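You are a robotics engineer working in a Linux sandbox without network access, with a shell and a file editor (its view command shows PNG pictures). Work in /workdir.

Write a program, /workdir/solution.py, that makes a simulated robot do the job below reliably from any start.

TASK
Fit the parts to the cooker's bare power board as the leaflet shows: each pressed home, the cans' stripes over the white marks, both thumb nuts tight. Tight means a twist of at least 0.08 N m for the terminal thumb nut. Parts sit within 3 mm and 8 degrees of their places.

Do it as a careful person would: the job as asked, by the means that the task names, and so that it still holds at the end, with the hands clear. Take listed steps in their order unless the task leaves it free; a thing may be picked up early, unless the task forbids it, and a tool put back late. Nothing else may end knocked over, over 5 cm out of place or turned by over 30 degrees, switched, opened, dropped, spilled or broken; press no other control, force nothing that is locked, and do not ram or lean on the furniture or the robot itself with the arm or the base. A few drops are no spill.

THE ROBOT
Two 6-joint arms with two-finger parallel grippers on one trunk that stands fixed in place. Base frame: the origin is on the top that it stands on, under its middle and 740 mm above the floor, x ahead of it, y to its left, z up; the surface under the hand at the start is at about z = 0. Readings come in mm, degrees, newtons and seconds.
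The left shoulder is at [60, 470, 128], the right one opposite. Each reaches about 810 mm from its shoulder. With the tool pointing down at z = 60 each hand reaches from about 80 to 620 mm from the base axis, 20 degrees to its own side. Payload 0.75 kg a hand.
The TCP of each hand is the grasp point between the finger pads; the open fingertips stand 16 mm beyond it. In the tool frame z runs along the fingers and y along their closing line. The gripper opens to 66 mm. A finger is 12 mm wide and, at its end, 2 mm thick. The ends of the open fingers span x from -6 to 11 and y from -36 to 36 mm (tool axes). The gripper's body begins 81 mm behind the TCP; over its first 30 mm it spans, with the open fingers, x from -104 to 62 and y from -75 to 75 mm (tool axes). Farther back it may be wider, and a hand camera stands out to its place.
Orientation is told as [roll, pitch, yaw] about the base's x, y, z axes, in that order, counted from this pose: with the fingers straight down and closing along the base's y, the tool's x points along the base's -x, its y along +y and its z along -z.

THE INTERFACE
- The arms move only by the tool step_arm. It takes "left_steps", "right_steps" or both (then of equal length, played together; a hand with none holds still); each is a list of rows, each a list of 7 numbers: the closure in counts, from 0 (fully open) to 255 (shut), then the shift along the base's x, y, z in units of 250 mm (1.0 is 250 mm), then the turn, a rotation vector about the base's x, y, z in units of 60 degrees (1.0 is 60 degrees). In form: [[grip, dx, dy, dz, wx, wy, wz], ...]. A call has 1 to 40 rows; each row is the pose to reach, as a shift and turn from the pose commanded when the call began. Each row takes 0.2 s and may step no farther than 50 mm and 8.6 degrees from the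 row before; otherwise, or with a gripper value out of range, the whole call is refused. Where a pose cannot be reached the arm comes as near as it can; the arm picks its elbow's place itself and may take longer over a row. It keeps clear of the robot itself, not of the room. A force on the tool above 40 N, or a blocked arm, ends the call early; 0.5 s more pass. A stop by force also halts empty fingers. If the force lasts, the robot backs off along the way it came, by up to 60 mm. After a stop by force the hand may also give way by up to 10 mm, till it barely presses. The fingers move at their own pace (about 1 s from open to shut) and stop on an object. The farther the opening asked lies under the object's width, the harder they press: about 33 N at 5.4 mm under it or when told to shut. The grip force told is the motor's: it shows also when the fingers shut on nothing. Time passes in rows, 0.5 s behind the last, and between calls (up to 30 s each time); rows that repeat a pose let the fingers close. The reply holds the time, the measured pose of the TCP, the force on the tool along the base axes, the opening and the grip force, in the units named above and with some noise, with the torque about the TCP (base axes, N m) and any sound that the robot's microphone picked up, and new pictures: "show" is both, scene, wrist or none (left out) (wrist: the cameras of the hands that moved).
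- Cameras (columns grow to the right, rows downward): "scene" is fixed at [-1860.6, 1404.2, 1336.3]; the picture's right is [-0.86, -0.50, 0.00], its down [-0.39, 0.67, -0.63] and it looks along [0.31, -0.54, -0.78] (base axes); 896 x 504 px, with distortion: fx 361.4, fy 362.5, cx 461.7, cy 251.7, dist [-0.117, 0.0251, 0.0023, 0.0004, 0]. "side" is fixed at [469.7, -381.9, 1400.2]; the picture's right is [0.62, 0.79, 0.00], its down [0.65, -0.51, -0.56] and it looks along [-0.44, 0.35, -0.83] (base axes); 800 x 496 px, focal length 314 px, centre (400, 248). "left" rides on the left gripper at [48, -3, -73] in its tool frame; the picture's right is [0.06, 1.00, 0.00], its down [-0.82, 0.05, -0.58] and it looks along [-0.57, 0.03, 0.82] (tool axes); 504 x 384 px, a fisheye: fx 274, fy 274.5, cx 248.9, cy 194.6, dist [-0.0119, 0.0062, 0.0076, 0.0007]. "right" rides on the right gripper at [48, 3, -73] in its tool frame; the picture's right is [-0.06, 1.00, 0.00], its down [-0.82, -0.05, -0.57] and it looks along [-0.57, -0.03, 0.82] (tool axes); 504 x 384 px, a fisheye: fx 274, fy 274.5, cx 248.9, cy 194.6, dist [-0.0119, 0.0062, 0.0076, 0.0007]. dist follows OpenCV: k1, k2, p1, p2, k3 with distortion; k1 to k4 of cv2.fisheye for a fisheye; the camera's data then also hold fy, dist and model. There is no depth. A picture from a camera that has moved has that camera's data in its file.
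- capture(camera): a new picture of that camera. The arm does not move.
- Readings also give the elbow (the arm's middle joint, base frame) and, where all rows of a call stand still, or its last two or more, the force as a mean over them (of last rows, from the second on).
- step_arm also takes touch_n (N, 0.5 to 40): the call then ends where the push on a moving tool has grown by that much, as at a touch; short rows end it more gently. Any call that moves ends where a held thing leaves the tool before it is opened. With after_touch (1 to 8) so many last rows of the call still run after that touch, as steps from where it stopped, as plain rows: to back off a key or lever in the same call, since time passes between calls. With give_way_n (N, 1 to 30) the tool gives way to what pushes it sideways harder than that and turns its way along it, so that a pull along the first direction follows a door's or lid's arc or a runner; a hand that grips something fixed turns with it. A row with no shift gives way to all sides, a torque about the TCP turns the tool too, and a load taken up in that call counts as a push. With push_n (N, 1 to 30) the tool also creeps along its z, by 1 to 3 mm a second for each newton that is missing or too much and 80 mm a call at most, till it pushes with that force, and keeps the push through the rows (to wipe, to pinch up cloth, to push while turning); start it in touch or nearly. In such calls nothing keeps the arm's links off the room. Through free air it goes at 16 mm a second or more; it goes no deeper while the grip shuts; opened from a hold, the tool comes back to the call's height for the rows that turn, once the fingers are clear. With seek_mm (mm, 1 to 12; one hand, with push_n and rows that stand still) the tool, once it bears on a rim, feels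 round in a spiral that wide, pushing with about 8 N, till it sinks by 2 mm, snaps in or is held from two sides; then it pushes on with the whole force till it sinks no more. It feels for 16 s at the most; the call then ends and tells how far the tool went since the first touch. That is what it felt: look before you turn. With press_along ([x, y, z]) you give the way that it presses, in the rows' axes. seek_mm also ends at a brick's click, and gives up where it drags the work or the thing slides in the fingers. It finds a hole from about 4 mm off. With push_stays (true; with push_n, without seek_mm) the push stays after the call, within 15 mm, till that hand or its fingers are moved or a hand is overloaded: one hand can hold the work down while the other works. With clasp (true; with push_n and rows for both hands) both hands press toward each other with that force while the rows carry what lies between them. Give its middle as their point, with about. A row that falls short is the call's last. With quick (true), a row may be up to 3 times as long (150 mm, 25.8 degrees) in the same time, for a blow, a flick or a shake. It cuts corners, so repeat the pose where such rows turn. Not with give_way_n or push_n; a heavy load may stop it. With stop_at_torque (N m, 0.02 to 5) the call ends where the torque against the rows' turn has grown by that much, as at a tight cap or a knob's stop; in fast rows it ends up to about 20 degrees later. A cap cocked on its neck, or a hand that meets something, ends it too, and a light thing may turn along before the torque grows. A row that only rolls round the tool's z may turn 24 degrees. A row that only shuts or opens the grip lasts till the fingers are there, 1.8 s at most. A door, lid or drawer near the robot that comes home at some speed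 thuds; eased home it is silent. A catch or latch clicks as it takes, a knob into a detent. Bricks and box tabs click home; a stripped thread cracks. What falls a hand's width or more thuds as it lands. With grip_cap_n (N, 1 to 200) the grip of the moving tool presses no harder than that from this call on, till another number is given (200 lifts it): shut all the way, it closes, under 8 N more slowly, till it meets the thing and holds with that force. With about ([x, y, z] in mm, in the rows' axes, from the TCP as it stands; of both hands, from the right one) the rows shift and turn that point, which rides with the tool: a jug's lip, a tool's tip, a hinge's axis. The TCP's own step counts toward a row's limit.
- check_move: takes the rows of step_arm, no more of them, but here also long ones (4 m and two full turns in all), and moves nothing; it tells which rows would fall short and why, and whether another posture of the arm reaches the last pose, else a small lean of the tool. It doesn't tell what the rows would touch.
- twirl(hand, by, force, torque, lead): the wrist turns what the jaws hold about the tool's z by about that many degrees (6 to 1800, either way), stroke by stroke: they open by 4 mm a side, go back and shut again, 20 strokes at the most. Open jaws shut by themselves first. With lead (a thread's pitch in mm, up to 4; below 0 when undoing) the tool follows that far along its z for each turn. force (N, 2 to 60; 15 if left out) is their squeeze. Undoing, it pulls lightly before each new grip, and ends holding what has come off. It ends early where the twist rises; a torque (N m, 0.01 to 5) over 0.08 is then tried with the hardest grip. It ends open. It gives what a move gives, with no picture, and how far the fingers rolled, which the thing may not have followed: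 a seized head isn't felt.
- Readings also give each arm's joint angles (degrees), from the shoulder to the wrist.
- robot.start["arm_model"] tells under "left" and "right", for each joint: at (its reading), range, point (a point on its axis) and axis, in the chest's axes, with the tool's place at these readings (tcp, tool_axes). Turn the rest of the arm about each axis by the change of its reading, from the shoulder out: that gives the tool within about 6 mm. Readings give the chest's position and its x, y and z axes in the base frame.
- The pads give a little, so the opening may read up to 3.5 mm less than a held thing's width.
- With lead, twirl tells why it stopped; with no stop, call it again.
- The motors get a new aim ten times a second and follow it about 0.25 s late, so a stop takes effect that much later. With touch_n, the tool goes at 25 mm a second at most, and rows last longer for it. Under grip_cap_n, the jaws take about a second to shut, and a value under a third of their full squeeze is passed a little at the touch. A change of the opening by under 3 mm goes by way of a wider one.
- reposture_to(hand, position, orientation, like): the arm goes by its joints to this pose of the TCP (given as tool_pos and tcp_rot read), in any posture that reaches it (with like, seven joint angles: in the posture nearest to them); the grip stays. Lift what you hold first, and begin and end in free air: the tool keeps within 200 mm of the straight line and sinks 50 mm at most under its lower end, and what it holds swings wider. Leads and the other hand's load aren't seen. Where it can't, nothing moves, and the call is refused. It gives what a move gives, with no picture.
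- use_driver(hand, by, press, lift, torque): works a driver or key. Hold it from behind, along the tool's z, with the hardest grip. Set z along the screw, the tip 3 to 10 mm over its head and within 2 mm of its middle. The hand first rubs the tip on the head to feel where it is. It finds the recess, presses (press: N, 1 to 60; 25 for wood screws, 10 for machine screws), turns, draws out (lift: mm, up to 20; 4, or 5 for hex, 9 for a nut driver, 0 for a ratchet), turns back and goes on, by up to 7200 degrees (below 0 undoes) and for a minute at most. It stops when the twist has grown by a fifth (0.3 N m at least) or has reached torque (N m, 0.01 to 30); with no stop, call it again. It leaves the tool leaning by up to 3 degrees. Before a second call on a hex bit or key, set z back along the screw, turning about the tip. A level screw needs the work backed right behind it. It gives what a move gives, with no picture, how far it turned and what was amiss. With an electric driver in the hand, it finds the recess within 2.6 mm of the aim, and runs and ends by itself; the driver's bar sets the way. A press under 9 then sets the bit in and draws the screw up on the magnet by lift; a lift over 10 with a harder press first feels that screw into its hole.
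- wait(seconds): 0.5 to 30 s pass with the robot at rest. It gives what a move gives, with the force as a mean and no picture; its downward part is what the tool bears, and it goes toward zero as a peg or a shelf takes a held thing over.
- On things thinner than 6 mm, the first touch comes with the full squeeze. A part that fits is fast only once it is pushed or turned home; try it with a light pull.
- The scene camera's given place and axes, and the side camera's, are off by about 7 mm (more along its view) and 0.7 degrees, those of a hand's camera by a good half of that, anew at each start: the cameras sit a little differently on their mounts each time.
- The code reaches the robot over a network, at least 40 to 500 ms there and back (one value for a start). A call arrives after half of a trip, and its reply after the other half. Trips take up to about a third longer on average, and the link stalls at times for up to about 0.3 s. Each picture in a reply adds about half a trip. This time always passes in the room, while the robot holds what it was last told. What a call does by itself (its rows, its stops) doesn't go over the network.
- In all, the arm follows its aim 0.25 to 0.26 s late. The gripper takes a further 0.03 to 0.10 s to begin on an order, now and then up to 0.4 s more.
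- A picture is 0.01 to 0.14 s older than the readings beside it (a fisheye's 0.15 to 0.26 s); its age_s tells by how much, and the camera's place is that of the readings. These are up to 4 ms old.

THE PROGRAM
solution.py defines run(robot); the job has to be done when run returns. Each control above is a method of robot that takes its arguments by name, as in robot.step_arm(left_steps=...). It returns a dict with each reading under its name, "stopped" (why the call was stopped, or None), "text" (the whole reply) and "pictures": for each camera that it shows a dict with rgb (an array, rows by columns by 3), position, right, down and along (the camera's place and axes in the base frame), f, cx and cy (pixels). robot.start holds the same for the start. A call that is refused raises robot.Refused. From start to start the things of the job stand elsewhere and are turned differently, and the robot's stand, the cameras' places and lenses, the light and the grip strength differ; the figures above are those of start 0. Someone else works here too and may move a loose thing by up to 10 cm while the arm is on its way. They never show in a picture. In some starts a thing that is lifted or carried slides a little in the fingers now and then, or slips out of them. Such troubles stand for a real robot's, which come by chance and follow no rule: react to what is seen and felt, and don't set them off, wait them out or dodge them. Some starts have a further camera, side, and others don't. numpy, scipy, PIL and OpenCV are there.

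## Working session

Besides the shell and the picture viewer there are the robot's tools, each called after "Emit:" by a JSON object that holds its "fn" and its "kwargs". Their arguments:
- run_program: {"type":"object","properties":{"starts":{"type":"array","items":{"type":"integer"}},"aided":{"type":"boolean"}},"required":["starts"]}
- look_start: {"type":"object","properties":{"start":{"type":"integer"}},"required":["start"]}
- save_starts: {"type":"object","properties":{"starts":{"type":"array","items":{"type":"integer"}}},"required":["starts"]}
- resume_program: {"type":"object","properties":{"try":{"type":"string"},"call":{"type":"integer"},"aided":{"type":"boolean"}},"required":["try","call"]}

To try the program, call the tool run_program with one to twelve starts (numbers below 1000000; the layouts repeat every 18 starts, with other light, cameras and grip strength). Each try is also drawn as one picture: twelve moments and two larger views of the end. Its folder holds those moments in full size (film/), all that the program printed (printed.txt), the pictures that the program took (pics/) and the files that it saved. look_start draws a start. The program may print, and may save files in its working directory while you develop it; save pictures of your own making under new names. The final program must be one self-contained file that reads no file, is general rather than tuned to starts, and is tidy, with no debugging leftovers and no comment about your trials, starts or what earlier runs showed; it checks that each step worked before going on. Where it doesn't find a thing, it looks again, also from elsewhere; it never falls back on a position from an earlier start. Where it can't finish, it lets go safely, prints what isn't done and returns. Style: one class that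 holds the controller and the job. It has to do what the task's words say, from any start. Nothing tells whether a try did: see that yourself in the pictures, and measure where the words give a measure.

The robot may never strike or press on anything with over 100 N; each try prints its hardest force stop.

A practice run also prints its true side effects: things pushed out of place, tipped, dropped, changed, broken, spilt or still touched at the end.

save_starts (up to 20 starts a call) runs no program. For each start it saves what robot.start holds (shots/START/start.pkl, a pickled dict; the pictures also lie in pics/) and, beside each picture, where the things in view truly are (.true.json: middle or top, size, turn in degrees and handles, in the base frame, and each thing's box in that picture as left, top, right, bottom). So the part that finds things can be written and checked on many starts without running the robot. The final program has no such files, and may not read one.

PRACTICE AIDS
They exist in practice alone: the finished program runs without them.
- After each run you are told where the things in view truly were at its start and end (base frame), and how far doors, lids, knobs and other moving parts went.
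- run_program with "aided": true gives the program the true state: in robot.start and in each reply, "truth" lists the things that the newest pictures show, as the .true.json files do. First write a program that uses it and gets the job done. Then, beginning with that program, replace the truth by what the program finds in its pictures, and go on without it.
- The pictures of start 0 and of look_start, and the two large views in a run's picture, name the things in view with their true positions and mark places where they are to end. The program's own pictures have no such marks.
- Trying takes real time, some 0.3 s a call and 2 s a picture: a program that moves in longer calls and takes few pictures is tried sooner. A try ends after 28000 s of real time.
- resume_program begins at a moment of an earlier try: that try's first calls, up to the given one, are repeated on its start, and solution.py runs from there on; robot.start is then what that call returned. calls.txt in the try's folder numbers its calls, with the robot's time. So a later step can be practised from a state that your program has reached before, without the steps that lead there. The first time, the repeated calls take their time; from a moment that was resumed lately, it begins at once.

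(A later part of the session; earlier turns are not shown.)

```bash
cd /workdir; cat src/55_search.py src/58_plan.py
```

```text
    # ---- finding parts

    def take_stock(self, views):
        """Learns the cameras' colours from the mat, and where the leaflet and the parts lie."""
        self.plank = self.board
        around = grid((340, 170), 10).reshape(-1, 3)
        around = apply(self.plank, around[(abs(around[:, :2]) > (320, 155)).any(1)])
        for arm in self.arms:
            seen = np.vstack([sample(np.dstack([view.rgb, view.free]), project(view, around))
                              for view in views if view.arm is arm])
            arm.gain = np.median(seen[seen[:, 3] > 0, :3], 0) / MAT_COLOUR
            arm.palette = palette(arm.gain)
        self.leaflet = find_leaflet(views, self.plank)
        self.spot_parts(self.parts, views)

    def ground(self, points):
        """The points of the bench, plank, foam or board that lie under the given ones."""
        points = points * (1.0, 1.0, 0.0)
        for b in plank_blocks(self.plank)[:3] + board_blocks(self.board)[:2]:
            points[(abs(apply(b.into, points)) < b.half)[..., :2].all(-1), Z] = b.high[Z]
        return points

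    def spot_parts(self, parts, views):
        """Sets the rough poses of parts from pictures of the bench, the most striking parts first."""
        for part in parts:
            part.pose = None
        points = self.ground(grid((310, 540), 3) + (270, 0, 0)) + np.array([7, 14, 22])[:, None, None, None] * EYE[Z]
        plan = plan_view(views, points, self.scenery())
        for part in sorted(parts, key=lambda part: SEARCH_ORDER.index(part.kind.name)):
            kind, scenery, best = part.kind, self.scenery(), 0.5
            free = distances(points, scenery + part.mistakes).min(0) > 1
            maps = np.array([blur(level, kind.radius / 9) - 0.8 * blur(level, kind.radius / 3)
                             for level in plan[PAINT[kind.paints[0]]] * free]) * free
            peaks = (maps == ndimage.maximum_filter(maps, 9)) & (maps > max(0.2 * maps.max(), 0.015))
            rests = [spot for spot in apply(self.plank, np.reshape(kind.rests, (-1, 3))) if not part.mistakes
                     and all(other.pose is None or norm(other.pose[:3, 3] - spot) > 12 for other in self.parts)]
            for spot in rests or points[peaks][np.argsort(-maps[peaks])[:8]]:
                patches = [patch_of(view, spot, kind.radius + 22, scenery) for view in best_views(views, spot, 4)]
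                for T in self.starts(kind, patches, spot) if len(patches) > 1 else ():
                    T = refine(patches, kind, T)
                    score, share = likeness(patches, kind, T)
                    merit = (score - 2 * unrest(kind, T, scenery)) * max(share - 0.2, 0) * (3 if in_foam(T) else 1)
                    if merit > best:
                        best, part.pose = merit, T

    def starts(self, kind, patches, spot):
        """Poses from which to fit a part near a spot: those that suit the colours, and standing ones."""
        poses = [*rough_poses(patches, kind, spot, 10)[0], centred(kind, self.plank[:3, :3], spot)]
        for z in {0, -kind.low[Z]}:
            standing = pose(self.plank[:3, :3], self.ground(spot + grid((12, 12), 1.5).reshape(-1, 3)) + (0, 0, z))
            poses.append(standing[cover(patches, kind.skins[0], standing).argmax()])
        return poses

    def nearer_arm(self, point):
        return self.arms[int(point[Y] < 0)]

    def inspect(self, part):
        """Finds a part's exact pose from close by.  Tells whether the part is there."""
        kind, T, views, scenery = part.kind, part.pose, [], self.scenery(part)
        arm = self.nearer_arm(T[:3, 3])
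        for azimuths, slant in (((-60, 180, 60), 30), ((120, 180, -120), 55)):
            spot = middle_of(kind, T)
            views += self.close_views(arm, spot, kind.radius, part, azimuths, slant)
            patches = [patch_of(view, spot, kind.radius + 22, scenery) for view in views]
            if len(patches) < 2:
                return False
            if kind.rests and T[Z, 3] > 16 and T[Z, Z] > 0.9:
                T, lead = refine(patches, kind, centred(kind, self.board[:3, :3], spot), doubt_of(2, 0.5)), np.inf
            else:
                T, _, lead = best_pose(patches, kind, [T, *self.starts(kind, patches, spot)], lambda T: unrest(kind, T, scenery))
            score, share = likeness(patches, kind, T)
            self.note('inspect', part, T, views, score=score, share=share, lead=lead)
            if share < 0.2 or share > kind.share and (lead > 4 or not kind.pins):
                break
        if share > kind.share:
            part.pose, part.sure = T, lead > 4 or not kind.pins
        return share > kind.share

    def find(self, part):
        """Looks for a part where it was last seen, then around there, then all over the bench."""
        part.mistakes = []
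        for attempt in range(6):
            if part.pose is not None and self.inspect(part):
                return
            if part.pose is not None and attempt == 0:
                spot = self.ground(part.pose[None, :3, 3])[0]
                views = self.close_views(self.nearer_arm(spot), spot, 70, slant=20)
            else:
                views = self.survey_views(self.arms[0], attempt) + self.survey_views(self.arms[1], attempt)
            if part.pose is not None and attempt > 0:
                part.mistakes.append(block(part.pose, *part.bounds))
            self.spot_parts([each for each in self.parts if not each.fitted] if attempt % 2 else [part], views)
        raise RuntimeError(f'the {part.kind.name} was not found')

    def note(self, *facts, **figures):
        pass

    # ---- planning

    def room_to_pick(self, part, tools, openings):
        """The room for the hand at a part; where the part seems to be sunk in its ground, the ground lies that much lower."""
        points = apply(part.pose, part.kind.points[part.kind.points[:, Z] >= 0])
        sunk = min(-distances(points, self.scenery(*self.parts)).min(), (self.ground(points) - points)[:, Z].max())
        return room_to_grip(shift(z=max(sunk, 0)) @ tools, openings, self.scenery(part))

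    def room_to_fit(self, part, tools, openings):
        """The room for the hand at a part's place; at a clip's, a finger reaches between the fins of the heat sink."""
        return room_to_grip(tools, openings, self.scenery(*(self.parts if part.kind.name == 'clip' else [part])))

    def pick_costs(self, arm, part, grasps):
        """The cost of picking a part up where it lies with each grasp."""
        tools = part.pose @ grasps.pose
        costs = np.where(tilt_of(tools) < 65, posture_costs(arm, tools, 35) + (tilt_of(tools) / 30) ** 2, np.inf)
        fit = np.isfinite(costs)
        costs[fit] += 3 * tightness(self.room_to_pick(part, tools[fit], grasps.width[fit] + 5), -4, 2.5)
        costs += norm(apply(grasps.pose, [PAD])[:, 0] - part.kind.middle) / 12
        for failed in part.failures:
            costs += 6 * ((tools[:, :3, :3] * failed[:3, :3]).sum((1, 2)) > 2.8)
        return costs

    def places(self, part):
        """All poses in which a part is rightly fitted."""
        step = 30 if part.kind.name == 'nut' else 180 if part.kind.either_way else 360
        return self.board @ part.place @ pose(turn(Z, np.arange(0, 360, step)))

    def fitting_costs(self, arm, part, grasps):
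        """For each of a part's places, the cost of fitting it there with each grasp."""
        kind = part.kind
        places = self.places(part)
        tools = (places[:, None] @ grasps.pose).reshape(-1, 4, 4)
        costs = np.where(tilt_of(tools) < 65, posture_costs(arm, tools, 30) + (tilt_of(tools) / 20) ** 2, np.inf)
        fit, widths = np.isfinite(costs), np.tile(grasps.width, len(places))
        costs[fit] += tightness(self.room_to_fit(part, tools[fit], widths[fit] + 3), -1.5, 2.5)
        pads = apply(grasps.pose, [PAD])[:, 0]
        return costs.reshape(len(places), -1) + norm(pads[:, :2]) / 3 + abs(pads[:, Z] - 0.7 * kind.high[Z]) / 20

    def plan(self, part, holds):
        """The cheapest chain of arms and grasps from one of the holds (arm, grasps) to the part's place."""
        grasps, chains = grasps_of(part.kind), []
        finals = {arm.name: self.fitting_costs(arm, part, grasps).min(0) for arm in self.arms}
        for passes, (arm, firsts) in product(range(3), holds):
            if not len(firsts) or chains and chains[0].cost < firsts.cost.min() + passes * HAND_OVER_COST:
                continue
            arms = [arm, self.other(arm), arm][:passes + 1]
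            if passes == 0:
                stages, costs = [firsts], firsts.cost + self.fitting_costs(arm, part, firsts).min(0)
            else:
                count = 90 if passes == 1 else 30
                stages = [cheapest(firsts, firsts.cost, count), cheapest(grasps, finals[arms[-1].name], count)]
                stages[1:1] = [grasps[grasps.square]] * (passes - 1)
                costs = stages[0].cost
                for givers, takers in zip(stages, stages[1:]):
                    costs = costs[..., None] + hand_over_costs(givers, takers) + takers.cost
            for _ in range(6 if costs.size else 0):
                best = np.unravel_index(costs.argmin(), costs.shape)
                chain = Record(cost=costs[best], arms=arms, grasps=[stage[i] for stage, i in zip(stages, best)])
                if np.isfinite(chain.cost) and all(len(self.meetings(giver, inverse(a.pose) @ b.pose))
                                                   for giver, a, b in zip(arms, chain.grasps, chain.grasps[1:])):
                    chains = sorted(chains + [chain], key=lambda chain: chain.cost)
                    break
                costs[best] = np.inf
        return chains[0] if chains else None

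    def meetings(self, giver, between):
        """Poses of a tool, the best first, at which the other tool can take the given pose in its frame."""
        taker, tools = self.other(giver), MEETINGS[MEETINGS[:, Z, Z] < 0.3]
        for arm, offset in ((giver, np.eye(4)), (taker, between), (giver, shift(z=-40)), (taker, between @ shift(z=-60))):
            tools = tools[within_limits(backward(arm, tools @ offset), 10)]
        postures, costs = [backward(giver, tools), backward(taker, tools @ between)], 0
        for arm, q in zip((giver, taker), postures):
            along = forward(arm, q)[:, :3, Z]
            costs += (q[:, 3] / 50) ** 2 + (q[:, 5] / 150) ** 4 + ((q[:, 4] - 60) / 45) ** 2 + np.maximum(q[:, 2] - 120, 0) / 15
            costs += 4 * np.maximum(along[:, Y] * arm.side, 0) + 3 * np.maximum(along[:, Z], 0)
        costs += (tools @ between @ taker.mount)[:, Z, Z]
        forearms = [apply(links(arm, q)[2], np.outer((0, 100, 200, 300), EYE[X])) for arm, q in zip((giver, taker), postures)]
        apart = norm(forearms[0][:, None] - forearms[1][:, :, None]).min((1, 2)) > 170
        tools, blocks = tools[apart][np.argsort(costs[apart])[:40]], self.scenery()
        room = clearance(np.array([tools, tools @ between, tools @ between @ shift(z=-60)]), hand_shape(66), blocks)
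        return tools[room.min(0) > 20]
```

```bash
cd /workdir; cat src/60_handling.py src/70_job.py
```

```text
    # ---- holding parts

    def take(self, arm, part, grasp):
        """Closes the fingers on a part that lies between them."""
        off = inverse(part.pose @ grasp.pose) @ self.tool(arm)
        opening = self.set_opening(arm, 0)
        self.note('take', part, off=off[:3, 3], opening=opening, width=grasp.width)
        if not max(grasp.width - 4, 1.5) < opening < grasp.width + 1:
            return False
        if part.holder:
            part.holder.held = None
        arm.held, part.holder, part.width = part, arm, grasp.width
        part.in_hand = inverse(grasp.pose @ shift(off[X, 3], 0, off[Z, 3]))
        return True

    def let_go(self, arm):
        """Notes that the arm's part is now on its own."""
        part = arm.held
        arm.held, part.holder, part.pose = None, None, self.tool(arm) @ part.in_hand
        return part

    def check_hold(self, arm):
        if arm.held and self.read(arm, 'opening') < 1.5:
            part = self.let_go(arm)
            part.pose[Z, 3] = self.ground(part.pose[None, :3, 3])[0, Z]
            raise RuntimeError(f'the {part.kind.name} left the fingers')

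    def hold_of(self, part):
        """The grasp in which a part is held now, as a set of one."""
        return np.rec.fromrecords([(inverse(part.in_hand), part.width, False, 0)], GRASP)

    def feel(self, part, view):
        """Corrects how a part lies in the fingers from their own camera.  Tells whether it lies about as it did."""
        kind, tool = part.kind, view.pose @ inverse(view.mount)
        T = tool @ part.in_hand
        patches = [patch_of(view, middle_of(kind, T), kind.radius + 20, self.obstacles(view.arm))]
        doubt = doubt_of((1.5, 1, 1.5), (1, 3, 2), tool) + doubt_of(0, (0, 0, 8 * kind.round), T)
        fits = [refine(patches, kind, tool @ slip @ part.in_hand, doubt) for slip in SLIPS]
        scores, shares = np.array([likeness(patches, kind, fit) for fit in fits]).T
        best = scores.argmax() if scores.max() > scores[0] + 3 + 0.08 * abs(scores[0]) else 0
        moved, turned = gap(kind, fits[best], T)
        self.note('feel', part, fits[best], [view], T, best=best, score=scores[best], share=shares[best])
        part.in_hand = inverse(tool) @ fits[best]
        return moved < 2.5 and turned < 7 + 8 * kind.round and shares[best] > 0.6 * kind.share

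    def pick(self, arm, part, grasp):
        kind, tool = part.kind, part.pose @ grasp.pose
        part.failures.append(tool)
        slack = np.array([3.5, 2.5, 5, 7])
        room = self.room_to_pick(part, np.array([tool] * len(slack)), grasp.width + 2 * slack)
        opening = grasp.width + 2 * slack[(np.minimum(room, slack) + slack / 10).argmax()]
        self.park(self.other(arm))
        self.set_opening(arm, opening)
        self.go(arm, tool @ shift(z=-32), show='wrist')
        view = self.view(arm)
        patches = [patch_of(view, middle_of(kind, part.pose), kind.radius + 15, self.scenery(part))]
        T = refine(patches, kind, part.pose, doubt_of((1.5, 1.5, 0.6), (0.5, 0.5, 2)))
        share = likeness(patches, kind, T)[1]
        self.note('pregrasp', part, T, [view], part.pose, share=share, opening=opening, room=room)
        if share < 0.6 * kind.share:
            part.failures.pop()
            raise RuntimeError(f'the {kind.name} is no longer where it was')
        part.pose, tool = T, T @ grasp.pose
        self.creep(arm, tool @ shift(z=-3 - depth_of(kind, grasp)), 0.9)
        if self.creep(arm, tool) > 4 or not self.take(arm, part, grasp):
            self.withdraw(arm, opening)
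            raise RuntimeError(f'the fingers missed the {kind.name}')
        self.slide(arm, shift(z=16) @ tool, pace=5, rest=False)
        self.slide(arm, shift(z=45) @ tool, pace=15, show='wrist')
        part.sure &= self.feel(part, self.view(arm))
        part.failures.pop()

    def withdraw(self, arm, opening):
        """Opens the fingers and draws them back."""
        self.set_opening(arm, opening)
        self.slide(arm, self.tool(arm) @ shift(z=-38), pace=8)

    def set_down(self, arm):
        """Lays the arm's part on a free spot of the mat."""
        part, blocks = arm.held, self.scenery()
        spots = grid((150, 380), 15, 29).reshape(-1, 3) + (300, 0, 0)
        spots = spots[abs(norm(spots - arm.shoulder) - 380) < 120]
        spot = spots[distances(spots[:, None] + grid((45, 45), 15).reshape(-1, 3), blocks).sum(1).argmax()]
        tool = pose(turn(Z, bearing(spot - arm.shoulder)) @ DOWN, spot * (1, 1, 0))
        tool[Z, 3] = max(apply(part.in_hand, part.kind.points)[:, Z].max(), 17)
        self.park(self.other(arm))
        self.go(arm, shift(z=35) @ tool)
        self.slide(arm, tool, pace=6)
        self.withdraw(arm, self.let_go(arm).width + 10)

    # ---- from hand to hand

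    def examine(self, part, between):
        """Holds a part up to the other hand, which looks at it from around the given pose and learns how it is held."""
        kind, giver, taker = part.kind, part.holder, self.other(part.holder)
        self.park(taker)
        if not any(self.travel(giver, backward(giver, tool)) for tool in self.meetings(giver, between)[:3]):
            raise RuntimeError('the hands found no place to meet')
        self.set_opening(taker, 60)
        T, views = self.tool(giver) @ part.in_hand, []
        pivot = self.tool(giver) @ between @ shift(*PAD)
        for swing in ((28, 0, 0), (-28, 0, 0), (0, 25, 0)):
            turns = pose(spin(np.outer((1, 0.7, 0.4, 0), swing)))
            tools = np.vstack([pivot @ turns @ shift(z=-back) for back in (55, 75, 100)])
            views.append(self.look_from(taker, tools, 8))
        views = [view for view in views if view]
        if not views:
            raise RuntimeError(f'the {taker.name} hand found no view of the {kind.name}')
        patches = [patch_of(view, middle_of(kind, T), kind.radius + 20, self.obstacles(taker, part)) for view in views]

        def penalty(other):
            moved, turned = gap(kind, other, T)
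            return max(moved - 3, 0) + min(turned / 8, 6) * part.sure
        part.pose, score, lead = best_pose(patches, kind, self.tool(giver) @ SLIPS @ part.in_hand, penalty)
        share = likeness(patches, kind, part.pose)[1]
        self.note('examine', part, part.pose, views, T, score=score, lead=lead, share=share)
        if share < 0.8 * kind.share:
            part.pose = T
        part.in_hand, part.sure = between_pads(kind, inverse(self.tool(giver)) @ part.pose, part.in_hand), True
        return gap(kind, part.pose, T)

    def show(self, part):
        """Lets the other camera find out how a part lies in the fingers."""
        for swing, roll in product((-110, 110, -135, 135), (90, -90, 0, 180)):
            between = shift(*PAD) @ pose(turn(Y, swing) @ turn(Z, roll)) @ shift(*-PAD)
            if len(self.meetings(part.holder, between)) > 3:
                self.examine(part, between)
                break

    def hand_over(self, part, grasp):
        """Passes a part to the other hand, unless it turns out to lie otherwise than was thought."""
        kind, giver, taker, width = part.kind, part.holder, self.other(part.holder), part.width
        moved, turned = self.examine(part, part.in_hand @ grasp.pose)
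        if moved > 5 or turned > 12:
            return
        tool, opening = part.pose @ grasp.pose, grasp.width + 6
        self.set_opening(taker, opening)
        self.go(taker, tool @ shift(z=-22 - depth_of(kind, grasp)))
        self.creep(taker, tool @ shift(z=-3 - depth_of(kind, grasp)), 0.9)
        if self.creep(taker, tool) > 4 or not self.take(taker, part, grasp):
            self.withdraw(taker, opening)
            raise RuntimeError(f'the {taker.name} hand missed the {kind.name}')
        self.withdraw(giver, width + 6)
        part.sure = self.feel(part, self.view(taker))

    # ---- fitting

    def push(self, arm, tool, point, force):
        """Aims at a tool pose so that, once there, a point of the hand still presses down with a force."""
        q = self.line(arm, self.joints(arm), tool)[-1]
        J = jacobian(arm, q, point)
        lead = FRICTION * np.clip(-20 * np.linalg.inv(J)[:, Z], -1, 1)
        aim = self.rest_aim(arm, q) + lead - COMPLIANCE * np.degrees(J[Z]) * force / 1000
        return self.play(arm, [aim] * 3, pace=5)

    def press(self, arm, tool, point):
        """Presses down ever harder until something snaps in.  Tells whether it did."""
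        self.sounds = ''
        for force in (3, 9, 15, 20, 25):
            went = self.push(arm, tool, point, force)
            self.note('push', force=force, off=self.tool(arm)[:3, 3] - tool[:3, 3], sounds=self.sounds, F=self.read(arm, 'wrist_force'))
            if not went or 'snap' in self.sounds:
                break
        self.play(arm, [self.rest_aim(arm, self.joints(arm))] * 2, pace=8)
        self.note('eased', off=self.tool(arm)[:3, 3] - tool[:3, 3])
        return 'snap' in self.sounds

    def anchor(self, view):
        """How far the board's marks in a picture lie from where they are expected."""
        marks, pixels = match_print(view, self.board, 4)
        offsets = on_level(view, pixels, BOARD_Z + self.board[Z, 3]) - apply(self.board, marks)
        self.note('anchor', n=len(marks), median=np.median(offsets, 0) if len(marks) else 0, spread=offsets.std(0) if len(marks) else 0)
        return np.median(offsets, 0) if len(marks) > 3 else np.zeros(3)

    def insert(self, part):
        """Carries a part to its place and presses it in, unless it turns out to have slipped in the fingers."""
        kind, arm = part.kind, part.holder
        place = self.places(part)[self.fitting_costs(arm, part, self.hold_of(part)).argmin()]
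        aside = self.board[:3, Y] * 3 * (kind.name == 'heat sink')
        self.park(self.other(arm))
        self.go(arm, shift(*aside) @ shift(z=36) @ place @ inverse(part.in_hand), show='wrist')
        for height in (kind.entry + 3, None):
            view = self.view(arm)
            if not self.feel(part, view):
                part.sure = False
                return False
            tool = shift(*self.anchor(view)) @ place @ inverse(part.in_hand)
            if height:
                self.creep(arm, shift(*aside) @ shift(z=height) @ tool, 1.5)
        self.creep(arm, shift(*aside / 4) @ shift(z=kind.entry + 2) @ tool, 0.4)
        self.note('hover', part, self.tool(arm) @ part.in_hand, [], place)
        if kind.name == 'nut':
            self.push(arm, shift(z=5) @ tool, place[:3, 3], 2)
            self.note('nut', off=self.tool(arm)[:3, 3] - tool[:3, 3])
            self.relax(arm)
        else:
            self.press(arm, tool, place[:3, 3])
        self.withdraw(arm, self.let_go(arm).width + (3 if kind.name == 'clip' else 4))
        return True

    def tighten(self, part):
        """Screws down a nut that sits on its stud."""
        arm, top = self.arms[1], (self.board @ part.place)[:3, 3]
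        top[Z] = part.pose[Z, 3] + 7 + 11
        tool = pose(turn(Z, bearing(top - arm.shoulder)) @ DOWN, top)
        self.park(self.other(arm))
        self.set_opening(arm, 26)
        self.go(arm, shift(z=25) @ tool)
        self.creep(arm, tool, 0.4)
        for _ in range(2):
            self.call('twirl', hand=arm.name, by=1800, force=15, torque=0.13, lead=0.8)
            self.note('twirl', off=self.tool(arm)[:3, 3] - tool[:3, 3], q=self.joints(arm))
        self.relax(arm)
        self.withdraw(arm, 26)

    # ---- the job

    def bring(self, part):
        """Picks a part up, passes it on as often as needed and puts it in."""
        if not part.holder:
            grasps = grasps_of(part.kind)
            chain = self.plan(part, [(arm, cheapest(grasps, self.pick_costs(arm, part, grasps), 400)) for arm in self.arms])
            self.note('chain', part, chain=chain)
            if not chain:
                raise RuntimeError(f'no grasp reaches the {part.kind.name}')
            self.pick(chain.arms[0], part, chain.grasps[0])
        for _ in range(7):
            chain = self.plan(part, [(part.holder, self.hold_of(part))])
            self.note('chain', part, chain=chain)
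            if not chain:
                break
            if len(chain.arms) > 1:
                self.hand_over(part, chain.grasps[1])
            elif not part.sure:
                self.show(part)
            elif self.insert(part):
                return
        self.set_down(part.holder)

    def misfit(self, part):
        """How far a part lies beside its place and above it, and by how many degrees it is turned."""
        offs = inverse(self.places(part)) @ part.pose
        return norm(offs[0, :2, 3]), offs[0, Z, 3], norm(spin_vector(offs[:, :3, :3])).min()

    def fit(self, part):
        """Fits one part, and looks whether it sits right.  Tells whether it does."""
        for _ in range(4):
            try:
                if not part.holder:
                    self.find(part)
                    beside, above, turned = self.misfit(part)
                    self.note('misfit', part, beside=beside, above=above, turned=turned)
                    if beside < 3:
                        if part.kind.name == 'nut':
                            self.tighten(part)
                            self.find(part)
                        part.fitted = True
                        return True
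                self.bring(part)
            except RuntimeError as trouble:
                print(trouble)
                self.note('TROUBLE', why=str(trouble))
        return False

    def prepare(self):
        views = []
        for arm in self.arms:
            self.resync(arm)
        for arm in self.arms:
            self.calibrate(arm)
            views += self.survey_views(arm)
        self.take_stock(views)

    def run(self):
        self.prepare()
        for part in self.parts:
            self.fit(part)
        for arm in self.arms:
            self.park(arm)


def run(robot):
    BoardFitter(robot).run()
```

```bash
cd /workdir/dev; cat dbg.py build.py ed.py nv.py ms.sh; ls; ls ../runs | head -80
```

```text
import pickle, time, sys, os, traceback, copy
np.set_printoptions(suppress=True, linewidth=220, precision=1)
cv2.setNumThreads(1)
TRUE = {'rectifier': 'bridge rectifier', 'transistor': 'power transistor', 'heat sink': 'finned heat sink', 'clip': 'spring clip', 'nut': 'terminal thumb nut', 'varistor': 'disc varistor', 'fuse': 'ceramic fuse', 'transformer': 'small transformer', 'buzzer': 'round buzzer', 'choke': 'ring choke'}


def fmt(v):
    return '%.2f' % v if isinstance(v, (float, np.floating)) else '[' + ' '.join('%.1f' % x for x in v) + ']' if isinstance(v, np.ndarray) and v.ndim == 1 else str(v)


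class Dbg(BoardFitter):
    def __init__(self, robot):
        self.f = open('log.txt', 'w'); self.pk = open('log.pkl', 'wb'); self.n = 0; self.nv = 0; self.nn = 0; self.tag = ''; self.T = []
        self.t0 = time.time()
        super().__init__(robot)
        self.dump('start', robot.start)

    def dump(self, kind, x):
        pickle.dump((kind, self.tag, x), self.pk); self.pk.flush()

    def log(self, *a):
        print(*a, file=self.f); self.f.flush()

    def state(self):
        parts = [dict(p.__dict__, kind=p.kind.name, holder=p.holder and p.holder.name) for p in self.parts]
        return dict(parts=parts, board=self.board, plank=self.plank, leaflet=self.leaflet, arms=[dict(errors=a.errors, aim=a.aim, grip=a.grip, mount=a.mount, gain=a.__dict__.get('gain')) for a in self.arms],
                    reply={a: b for a, b in self.reply.items() if a not in ('pictures', 'truth', 'text', 'arm_model')})

    def restore(self, s):
        self.board, self.plank, self.leaflet = s['board'], s['plank'], s['leaflet']
        for a, d in zip(self.arms, s['arms']):
            if a.palette is None: a.palette = palette(d['gain'])
            a.__dict__.update(d); a.held = None
        for p, d in zip(self.parts, s['parts']):
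            p.__dict__.update(d, kind=p.kind, place=p.place, bounds=p.bounds, holder=d['holder'] and self.arms[d['holder'] == 'right'])
            if p.holder: p.holder.held = p

    def call(self, control, **k):
        o = super().call(control, **k); self.n += 1
        if o.get('truth'): self.T = o['truth']
        h = k.get('hand') or ('right' if 'right_steps' in k else 'left' if 'left_steps' in k else self.__dict__.get('lasth', 'left')); self.lasth = h
        extra = [l for l in o['text'].split('\n') if not l.startswith(('left_', 'right_', 'chest', 'clock', 'left joints', 'right joints', 'stops so far', 'truth'))]
        opts = {a: (np.round(b, 2) if not isinstance(b, str) else b) for a, b in k.items() if a not in ('left_steps', 'right_steps', 'hand', 'show', 'like', 'position', 'orientation')}
        who = '/'.join(f.name for f in traceback.extract_stack()[-6:-1] if f.name not in ('run', 'play', 'call', 'send', 'main', 'move', 'fit', 'bring'))
        self.log('  #%d %.0fs %s %s' % (self.n, o['clock'], h[0], who), o[h + '_tool_pos'], o[h + '_tcp_rot'], 'F', o[h + '_wrist_force'], 'op', o[h + '_opening'], o[h + '_grip_force'], ' '.join(f'{a}={b}' for a, b in opts.items()), ' | '.join(extra))
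        if o['stopped'] or any(w in o['text'] for w in ('leant', 'out of reach', 'thud', 'pop', 'crack')) or control == 'twirl': self.log('! #%d' % self.n, h[0], who, ' | '.join(extra)[:230])
        self.dump('call', (control, k, {a: b for a, b in o.items() if a not in ('pictures', 'truth')}))
        return o

    def view(self, arm, *a, **k):
        v = super().view(arm, *a, **k); v.id = self.nv; self.nv += 1
        v.truth = self.reply.get('truth'); v.opening = float(self.read(arm, 'opening'))
        d = dict(v.__dict__); d['arm'] = arm.name; d['free'] = np.packbits(d['free'] > 0)
        self.dump('view', d); self.log('  view', v.id, arm.name, self.tag)
        return v

    def note(self, what, part=None, T=None, views=(), ref=None, **k):
        s = ''; self.nn += 1
        if 'chain' in k:
            c = k.pop('chain')
            s = 'none' if c is None else '%s %.1f ' % (''.join(a.name[0].upper() for a in c.arms), c.cost) + ' '.join('(w%.0f t%.0f p%s)' % (g.width, tilt_of(g.pose), fmt(apply(g.pose, [PAD])[0])) for g in c.grasps)
            if c is not None and not part.holder: s += ' picktilt %.0f' % tilt_of(part.pose @ c.grasps[0].pose)
        if T is not None and ref is not None: s += 'd%s r%s' % (fmt((middle_of(part.kind, T) - middle_of(part.kind, ref)) @ ref[:3, :3]), fmt(spin_vector(ref[:3, :3].T @ T[:3, :3])))
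        elif T is not None: s += 'at%s up%s' % (fmt(middle_of(part.kind, T)), fmt(T[2, :3]))
        if T is not None and views:
            c = apply(T, [(part.kind.low + part.kind.high) / 2])[0]
            ts = [t for v in views for t in v.truth or () if t['name'] == TRUE.get(part.kind.name, part.kind.name + ' capacitor')]
            if ts: t = min(ts, key=lambda t: norm(c - t['centre'])); s += ' TRUE%s tilt %s' % (fmt(t['centre'] - c), t['tilt'])
        self.log('n%d #%d %s %s' % (self.nn, self.n, what, s), ' '.join(f'{a}={fmt(b)}' for a, b in k.items()))
        if part is not None: self.dump('note', Record(nn=self.nn, n=self.n, what=what, part=[p is part for p in self.parts].index(True), T=T, ref=ref, views=[v.id for v in views], k=k, state=self.state()))

    def fit(self, part):
        self.tag = part.kind.name; self.note('==== ' + self.tag, part, t=int(self.reply['clock']), real=int(time.time() - self.t0))
        try: ok = super().fit(part)
        except Exception: self.log('CRASH', ' '.join(traceback.format_exc().split('\n')[-7:])[-500:]); ok = False
        if not ok:
            self.log('FAILED', self.tag)
            for a in self.arms:
                try:
                    if a.held: self.set_down(a)
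                except Exception:
                    if a.held: self.let_go(a); self.set_opening(a, 60)
        return ok


def resume(robot, folder, nn, cls=None):
    f = open(f'/workdir/runs/{folder}/log.pkl', 'rb'); F = (cls or Dbg)(Record(start=pickle.load(f)[2])); F.robot = robot
    while 1:
        k, t, x = pickle.load(f)
        if k == 'prep': F.__dict__.update(x); F.dump('prep', x)
        if k == 'note' and x.nn == nn: break
    F.restore(x.state); F.reply = robot.start; F.n = x.n; return F, x.part
import glob,sys
src=''.join(open(f).read() for f in sorted(glob.glob('/workdir/src/[0-9]*.py')))
open('/workdir/dev/full.py','w').write(src)
if len(sys.argv)>1:
    if sys.argv[1]!='final': src+='\n\n'+''.join(open(f'/workdir/dev/{n}.py').read()+'\n' for n in ['dbg']+sys.argv[1:])
    open('/workdir/solution.py','w').write(src)
import glob
def rep(name,*pairs):
    f=glob.glob(f'/workdir/src/{name}*.py')[0] if name[0].isdigit() else f'/workdir/dev/{name}.py'; s=open(f).read()
    for a,b in zip(pairs[::2],pairs[1::2]):
        assert s.count(a)==1,(name,s.count(a),a[:70]); s=s.replace(a,b)
    open(f,'w').write(s)
def redef(name,text):
    """replace a def (function or method) of the same name"""
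    import re
    f=glob.glob(f'/workdir/src/{name}*.py')[0] if name[0].isdigit() else f'/workdir/dev/{name}.py'; L=open(f).read().split('\n'); text=text.strip('\n')
    head=text.split('(')[0]+'('; ind=len(head)-len(head.lstrip()); i=[k for k,l in enumerate(L) if l.startswith(head)]; assert len(i)==1,head; i=j=i[0]; j+=1
    while j<len(L) and (not L[j].strip() or len(L[j])-len(L[j].lstrip())>ind): j+=1
    while not L[j-1].strip(): j-=1
    open(f,'w').write('\n'.join(L[:i]+text.split('\n')+L[j:]))
import os,sys; os.environ['OPENBLAS_NUM_THREADS']='1'
exec(compile(open('/workdir/dev/full.py').read(),'/workdir/dev/full.py','exec')); exec(compile(open('/workdir/dev/dbg.py').read(),'/workdir/dev/dbg.py','exec'))
import glob
class Run:
    def __init__(s,name):
        a,b=name.split(':'); s.dir=glob.glob(f'/workdir/runs/{int(a):03d}*_start{b}')[0]; f=open(s.dir+'/log.pkl','rb'); s.N={}; s.V={}; s.C=[None]; s.f=f; s.name=name
        while 1:
            at=f.tell()
            try: k,t,x=pickle.load(f)
            except Exception: break
            if k=='start': s.F=BoardFitter(Record(start=x))
            if k=='note': s.N[x.nn]=x
            if k=='view': s.V[x['id']]=at
            if k=='call': s.C.append(x)
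    def view(s,i):
        s.f.seek(s.V[i]); v=Record(**pickle.load(s.f)[2]); v.free=np.unpackbits(v.free).reshape(384,504); v.arm=s.F.arms[v.arm=='right']; return v
    def at(s,nn):
        n=s.N[nn]; Dbg.restore(s.F,n.state); s.F.reply=n.state['reply']; return n,s.F.parts[n.part],[s.view(i) for i in n.views]
def tile(v,kind,Ts,size=220,reach=None,label=''):
    c=middle_of(kind,Ts[0]); r=reach or kind.radius*1.15+7; eye=v.pose[:3,3]; z=unit(c-eye); x=unit(np.cross(v.pose[:3,1],z)); A=np.c_[x,np.cross(z,x),z]; res=2*r/(size-1)
    im=sample(np.ascontiguousarray(v.rgb[...,::-1]),project(v,apply(pose(A,c),grid((r,r),res)))); im=np.uint8(255*(im/255.)**.75)
    for T,col in zip(Ts,((0,0,255),(255,255,0),(0,255,0))):
        if T is None: continue
        P=(apply(T,kind.outline.points[strokes_seen(Record(eye=eye),kind,T)])-eye)@A
        for u in (P[:,:2]/P[:,2:]*norm(c-eye)+r)/res: cv2.circle(im,np.int32(u*16).tolist(),10,col,-1,16,4)
    cv2.putText(im,label,(2,12),0,.4,(255,255,255),1); return im
def sheet(ims,cols,name='/tmp/o.png'):
    ims=list(ims); ims+=[ims[0]*0]*(-len(ims)%cols); cv2.imwrite(name,np.vstack([np.hstack(ims[i:i+cols]) for i in range(0,len(ims),cols)]))
if __name__=='__main__':
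    ims=[]; reach=None
    for a in sys.argv[1:]:
        if ':' in a: R=Run(a)
        elif a[0]=='r': reach=float(a[1:]) or None
        else:
            a,_,k=a.partition('.'); n,p,V=R.at(int(a)); ims+=[tile(v,p.kind,[n.T],reach=reach,label=f'{R.name} n{a} {n.what}') for i,v in enumerate(V) if not k or str(i) in k]
    sheet(ims,min(len(ims),6))
for f in "$@"; do echo -n "$(basename $(dirname $f)): "; grep -E '====|TROUBLE|CRASH|FAILED|chain none' $f | sed -E 's/^n[0-9]+ #[0-9]+ //; s/==== (.*)  t=.*/\1/; s/TROUBLE  why=/!/' | uniq | awk '/^(!|CRASH|FAILED|chain)/{printf "[%s: %s] ",p,$0; next}{p=$0}'; echo; done
__pycache__
build.py
crops.py
dbg.py
dims.py
e0.py
e1.py
e2.py
e3.py
e4.py
e5.py
e6.py
ed.py
fake.py
fit.sh
fitk.py
full.py
ld.py
m1.py
mk_scene.py
mock.py
mont.py
mos.py
ms.sh
nv.py
ov.py
p1.txt
p2.txt
plot.py
pv.py
r_fit.py
scenes.pkl
sfm.py
show.py
sur.sh
t_cal.py
t_cal2.py
t_cal3.py
t_cal4.py
t_cal5.py
t_fit.py
t_none.py
t_plan.py
t_sur.py
t_tip.py
t_tip2.py
xk.py
xv.py
z.py
002_start0
003_start0
003_start8
003_start9
004_start6
004_start8
004_start9
005_start12
005_start4
006_start0
006_start4
006_start9
007_start12
007_start4
007_start8
008_start0
008_start5
008_start9
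009_start0
009_start12
009_start9
010_start20
010_start21
010_start22
011_start20
011_start23
012_start23
012_start24
012_start25
012_start26
012_start27
012_start28
012_start29
012_start30
013_start31
013_start32
013_start33
013_start34
013_start35
013_start36
013_start37
014_start21
015_start28
015_start33
016_start28
016_start33
017_start33
018_start33
m_start20
m_start21
m_start22
m_start23
m_start24
m_start25
m_start26
m_start27
m_start28
m_start29
m_start30
m_start31
m_start32
m_start33
m_start34
m_start35
m_start36
m_start37
```

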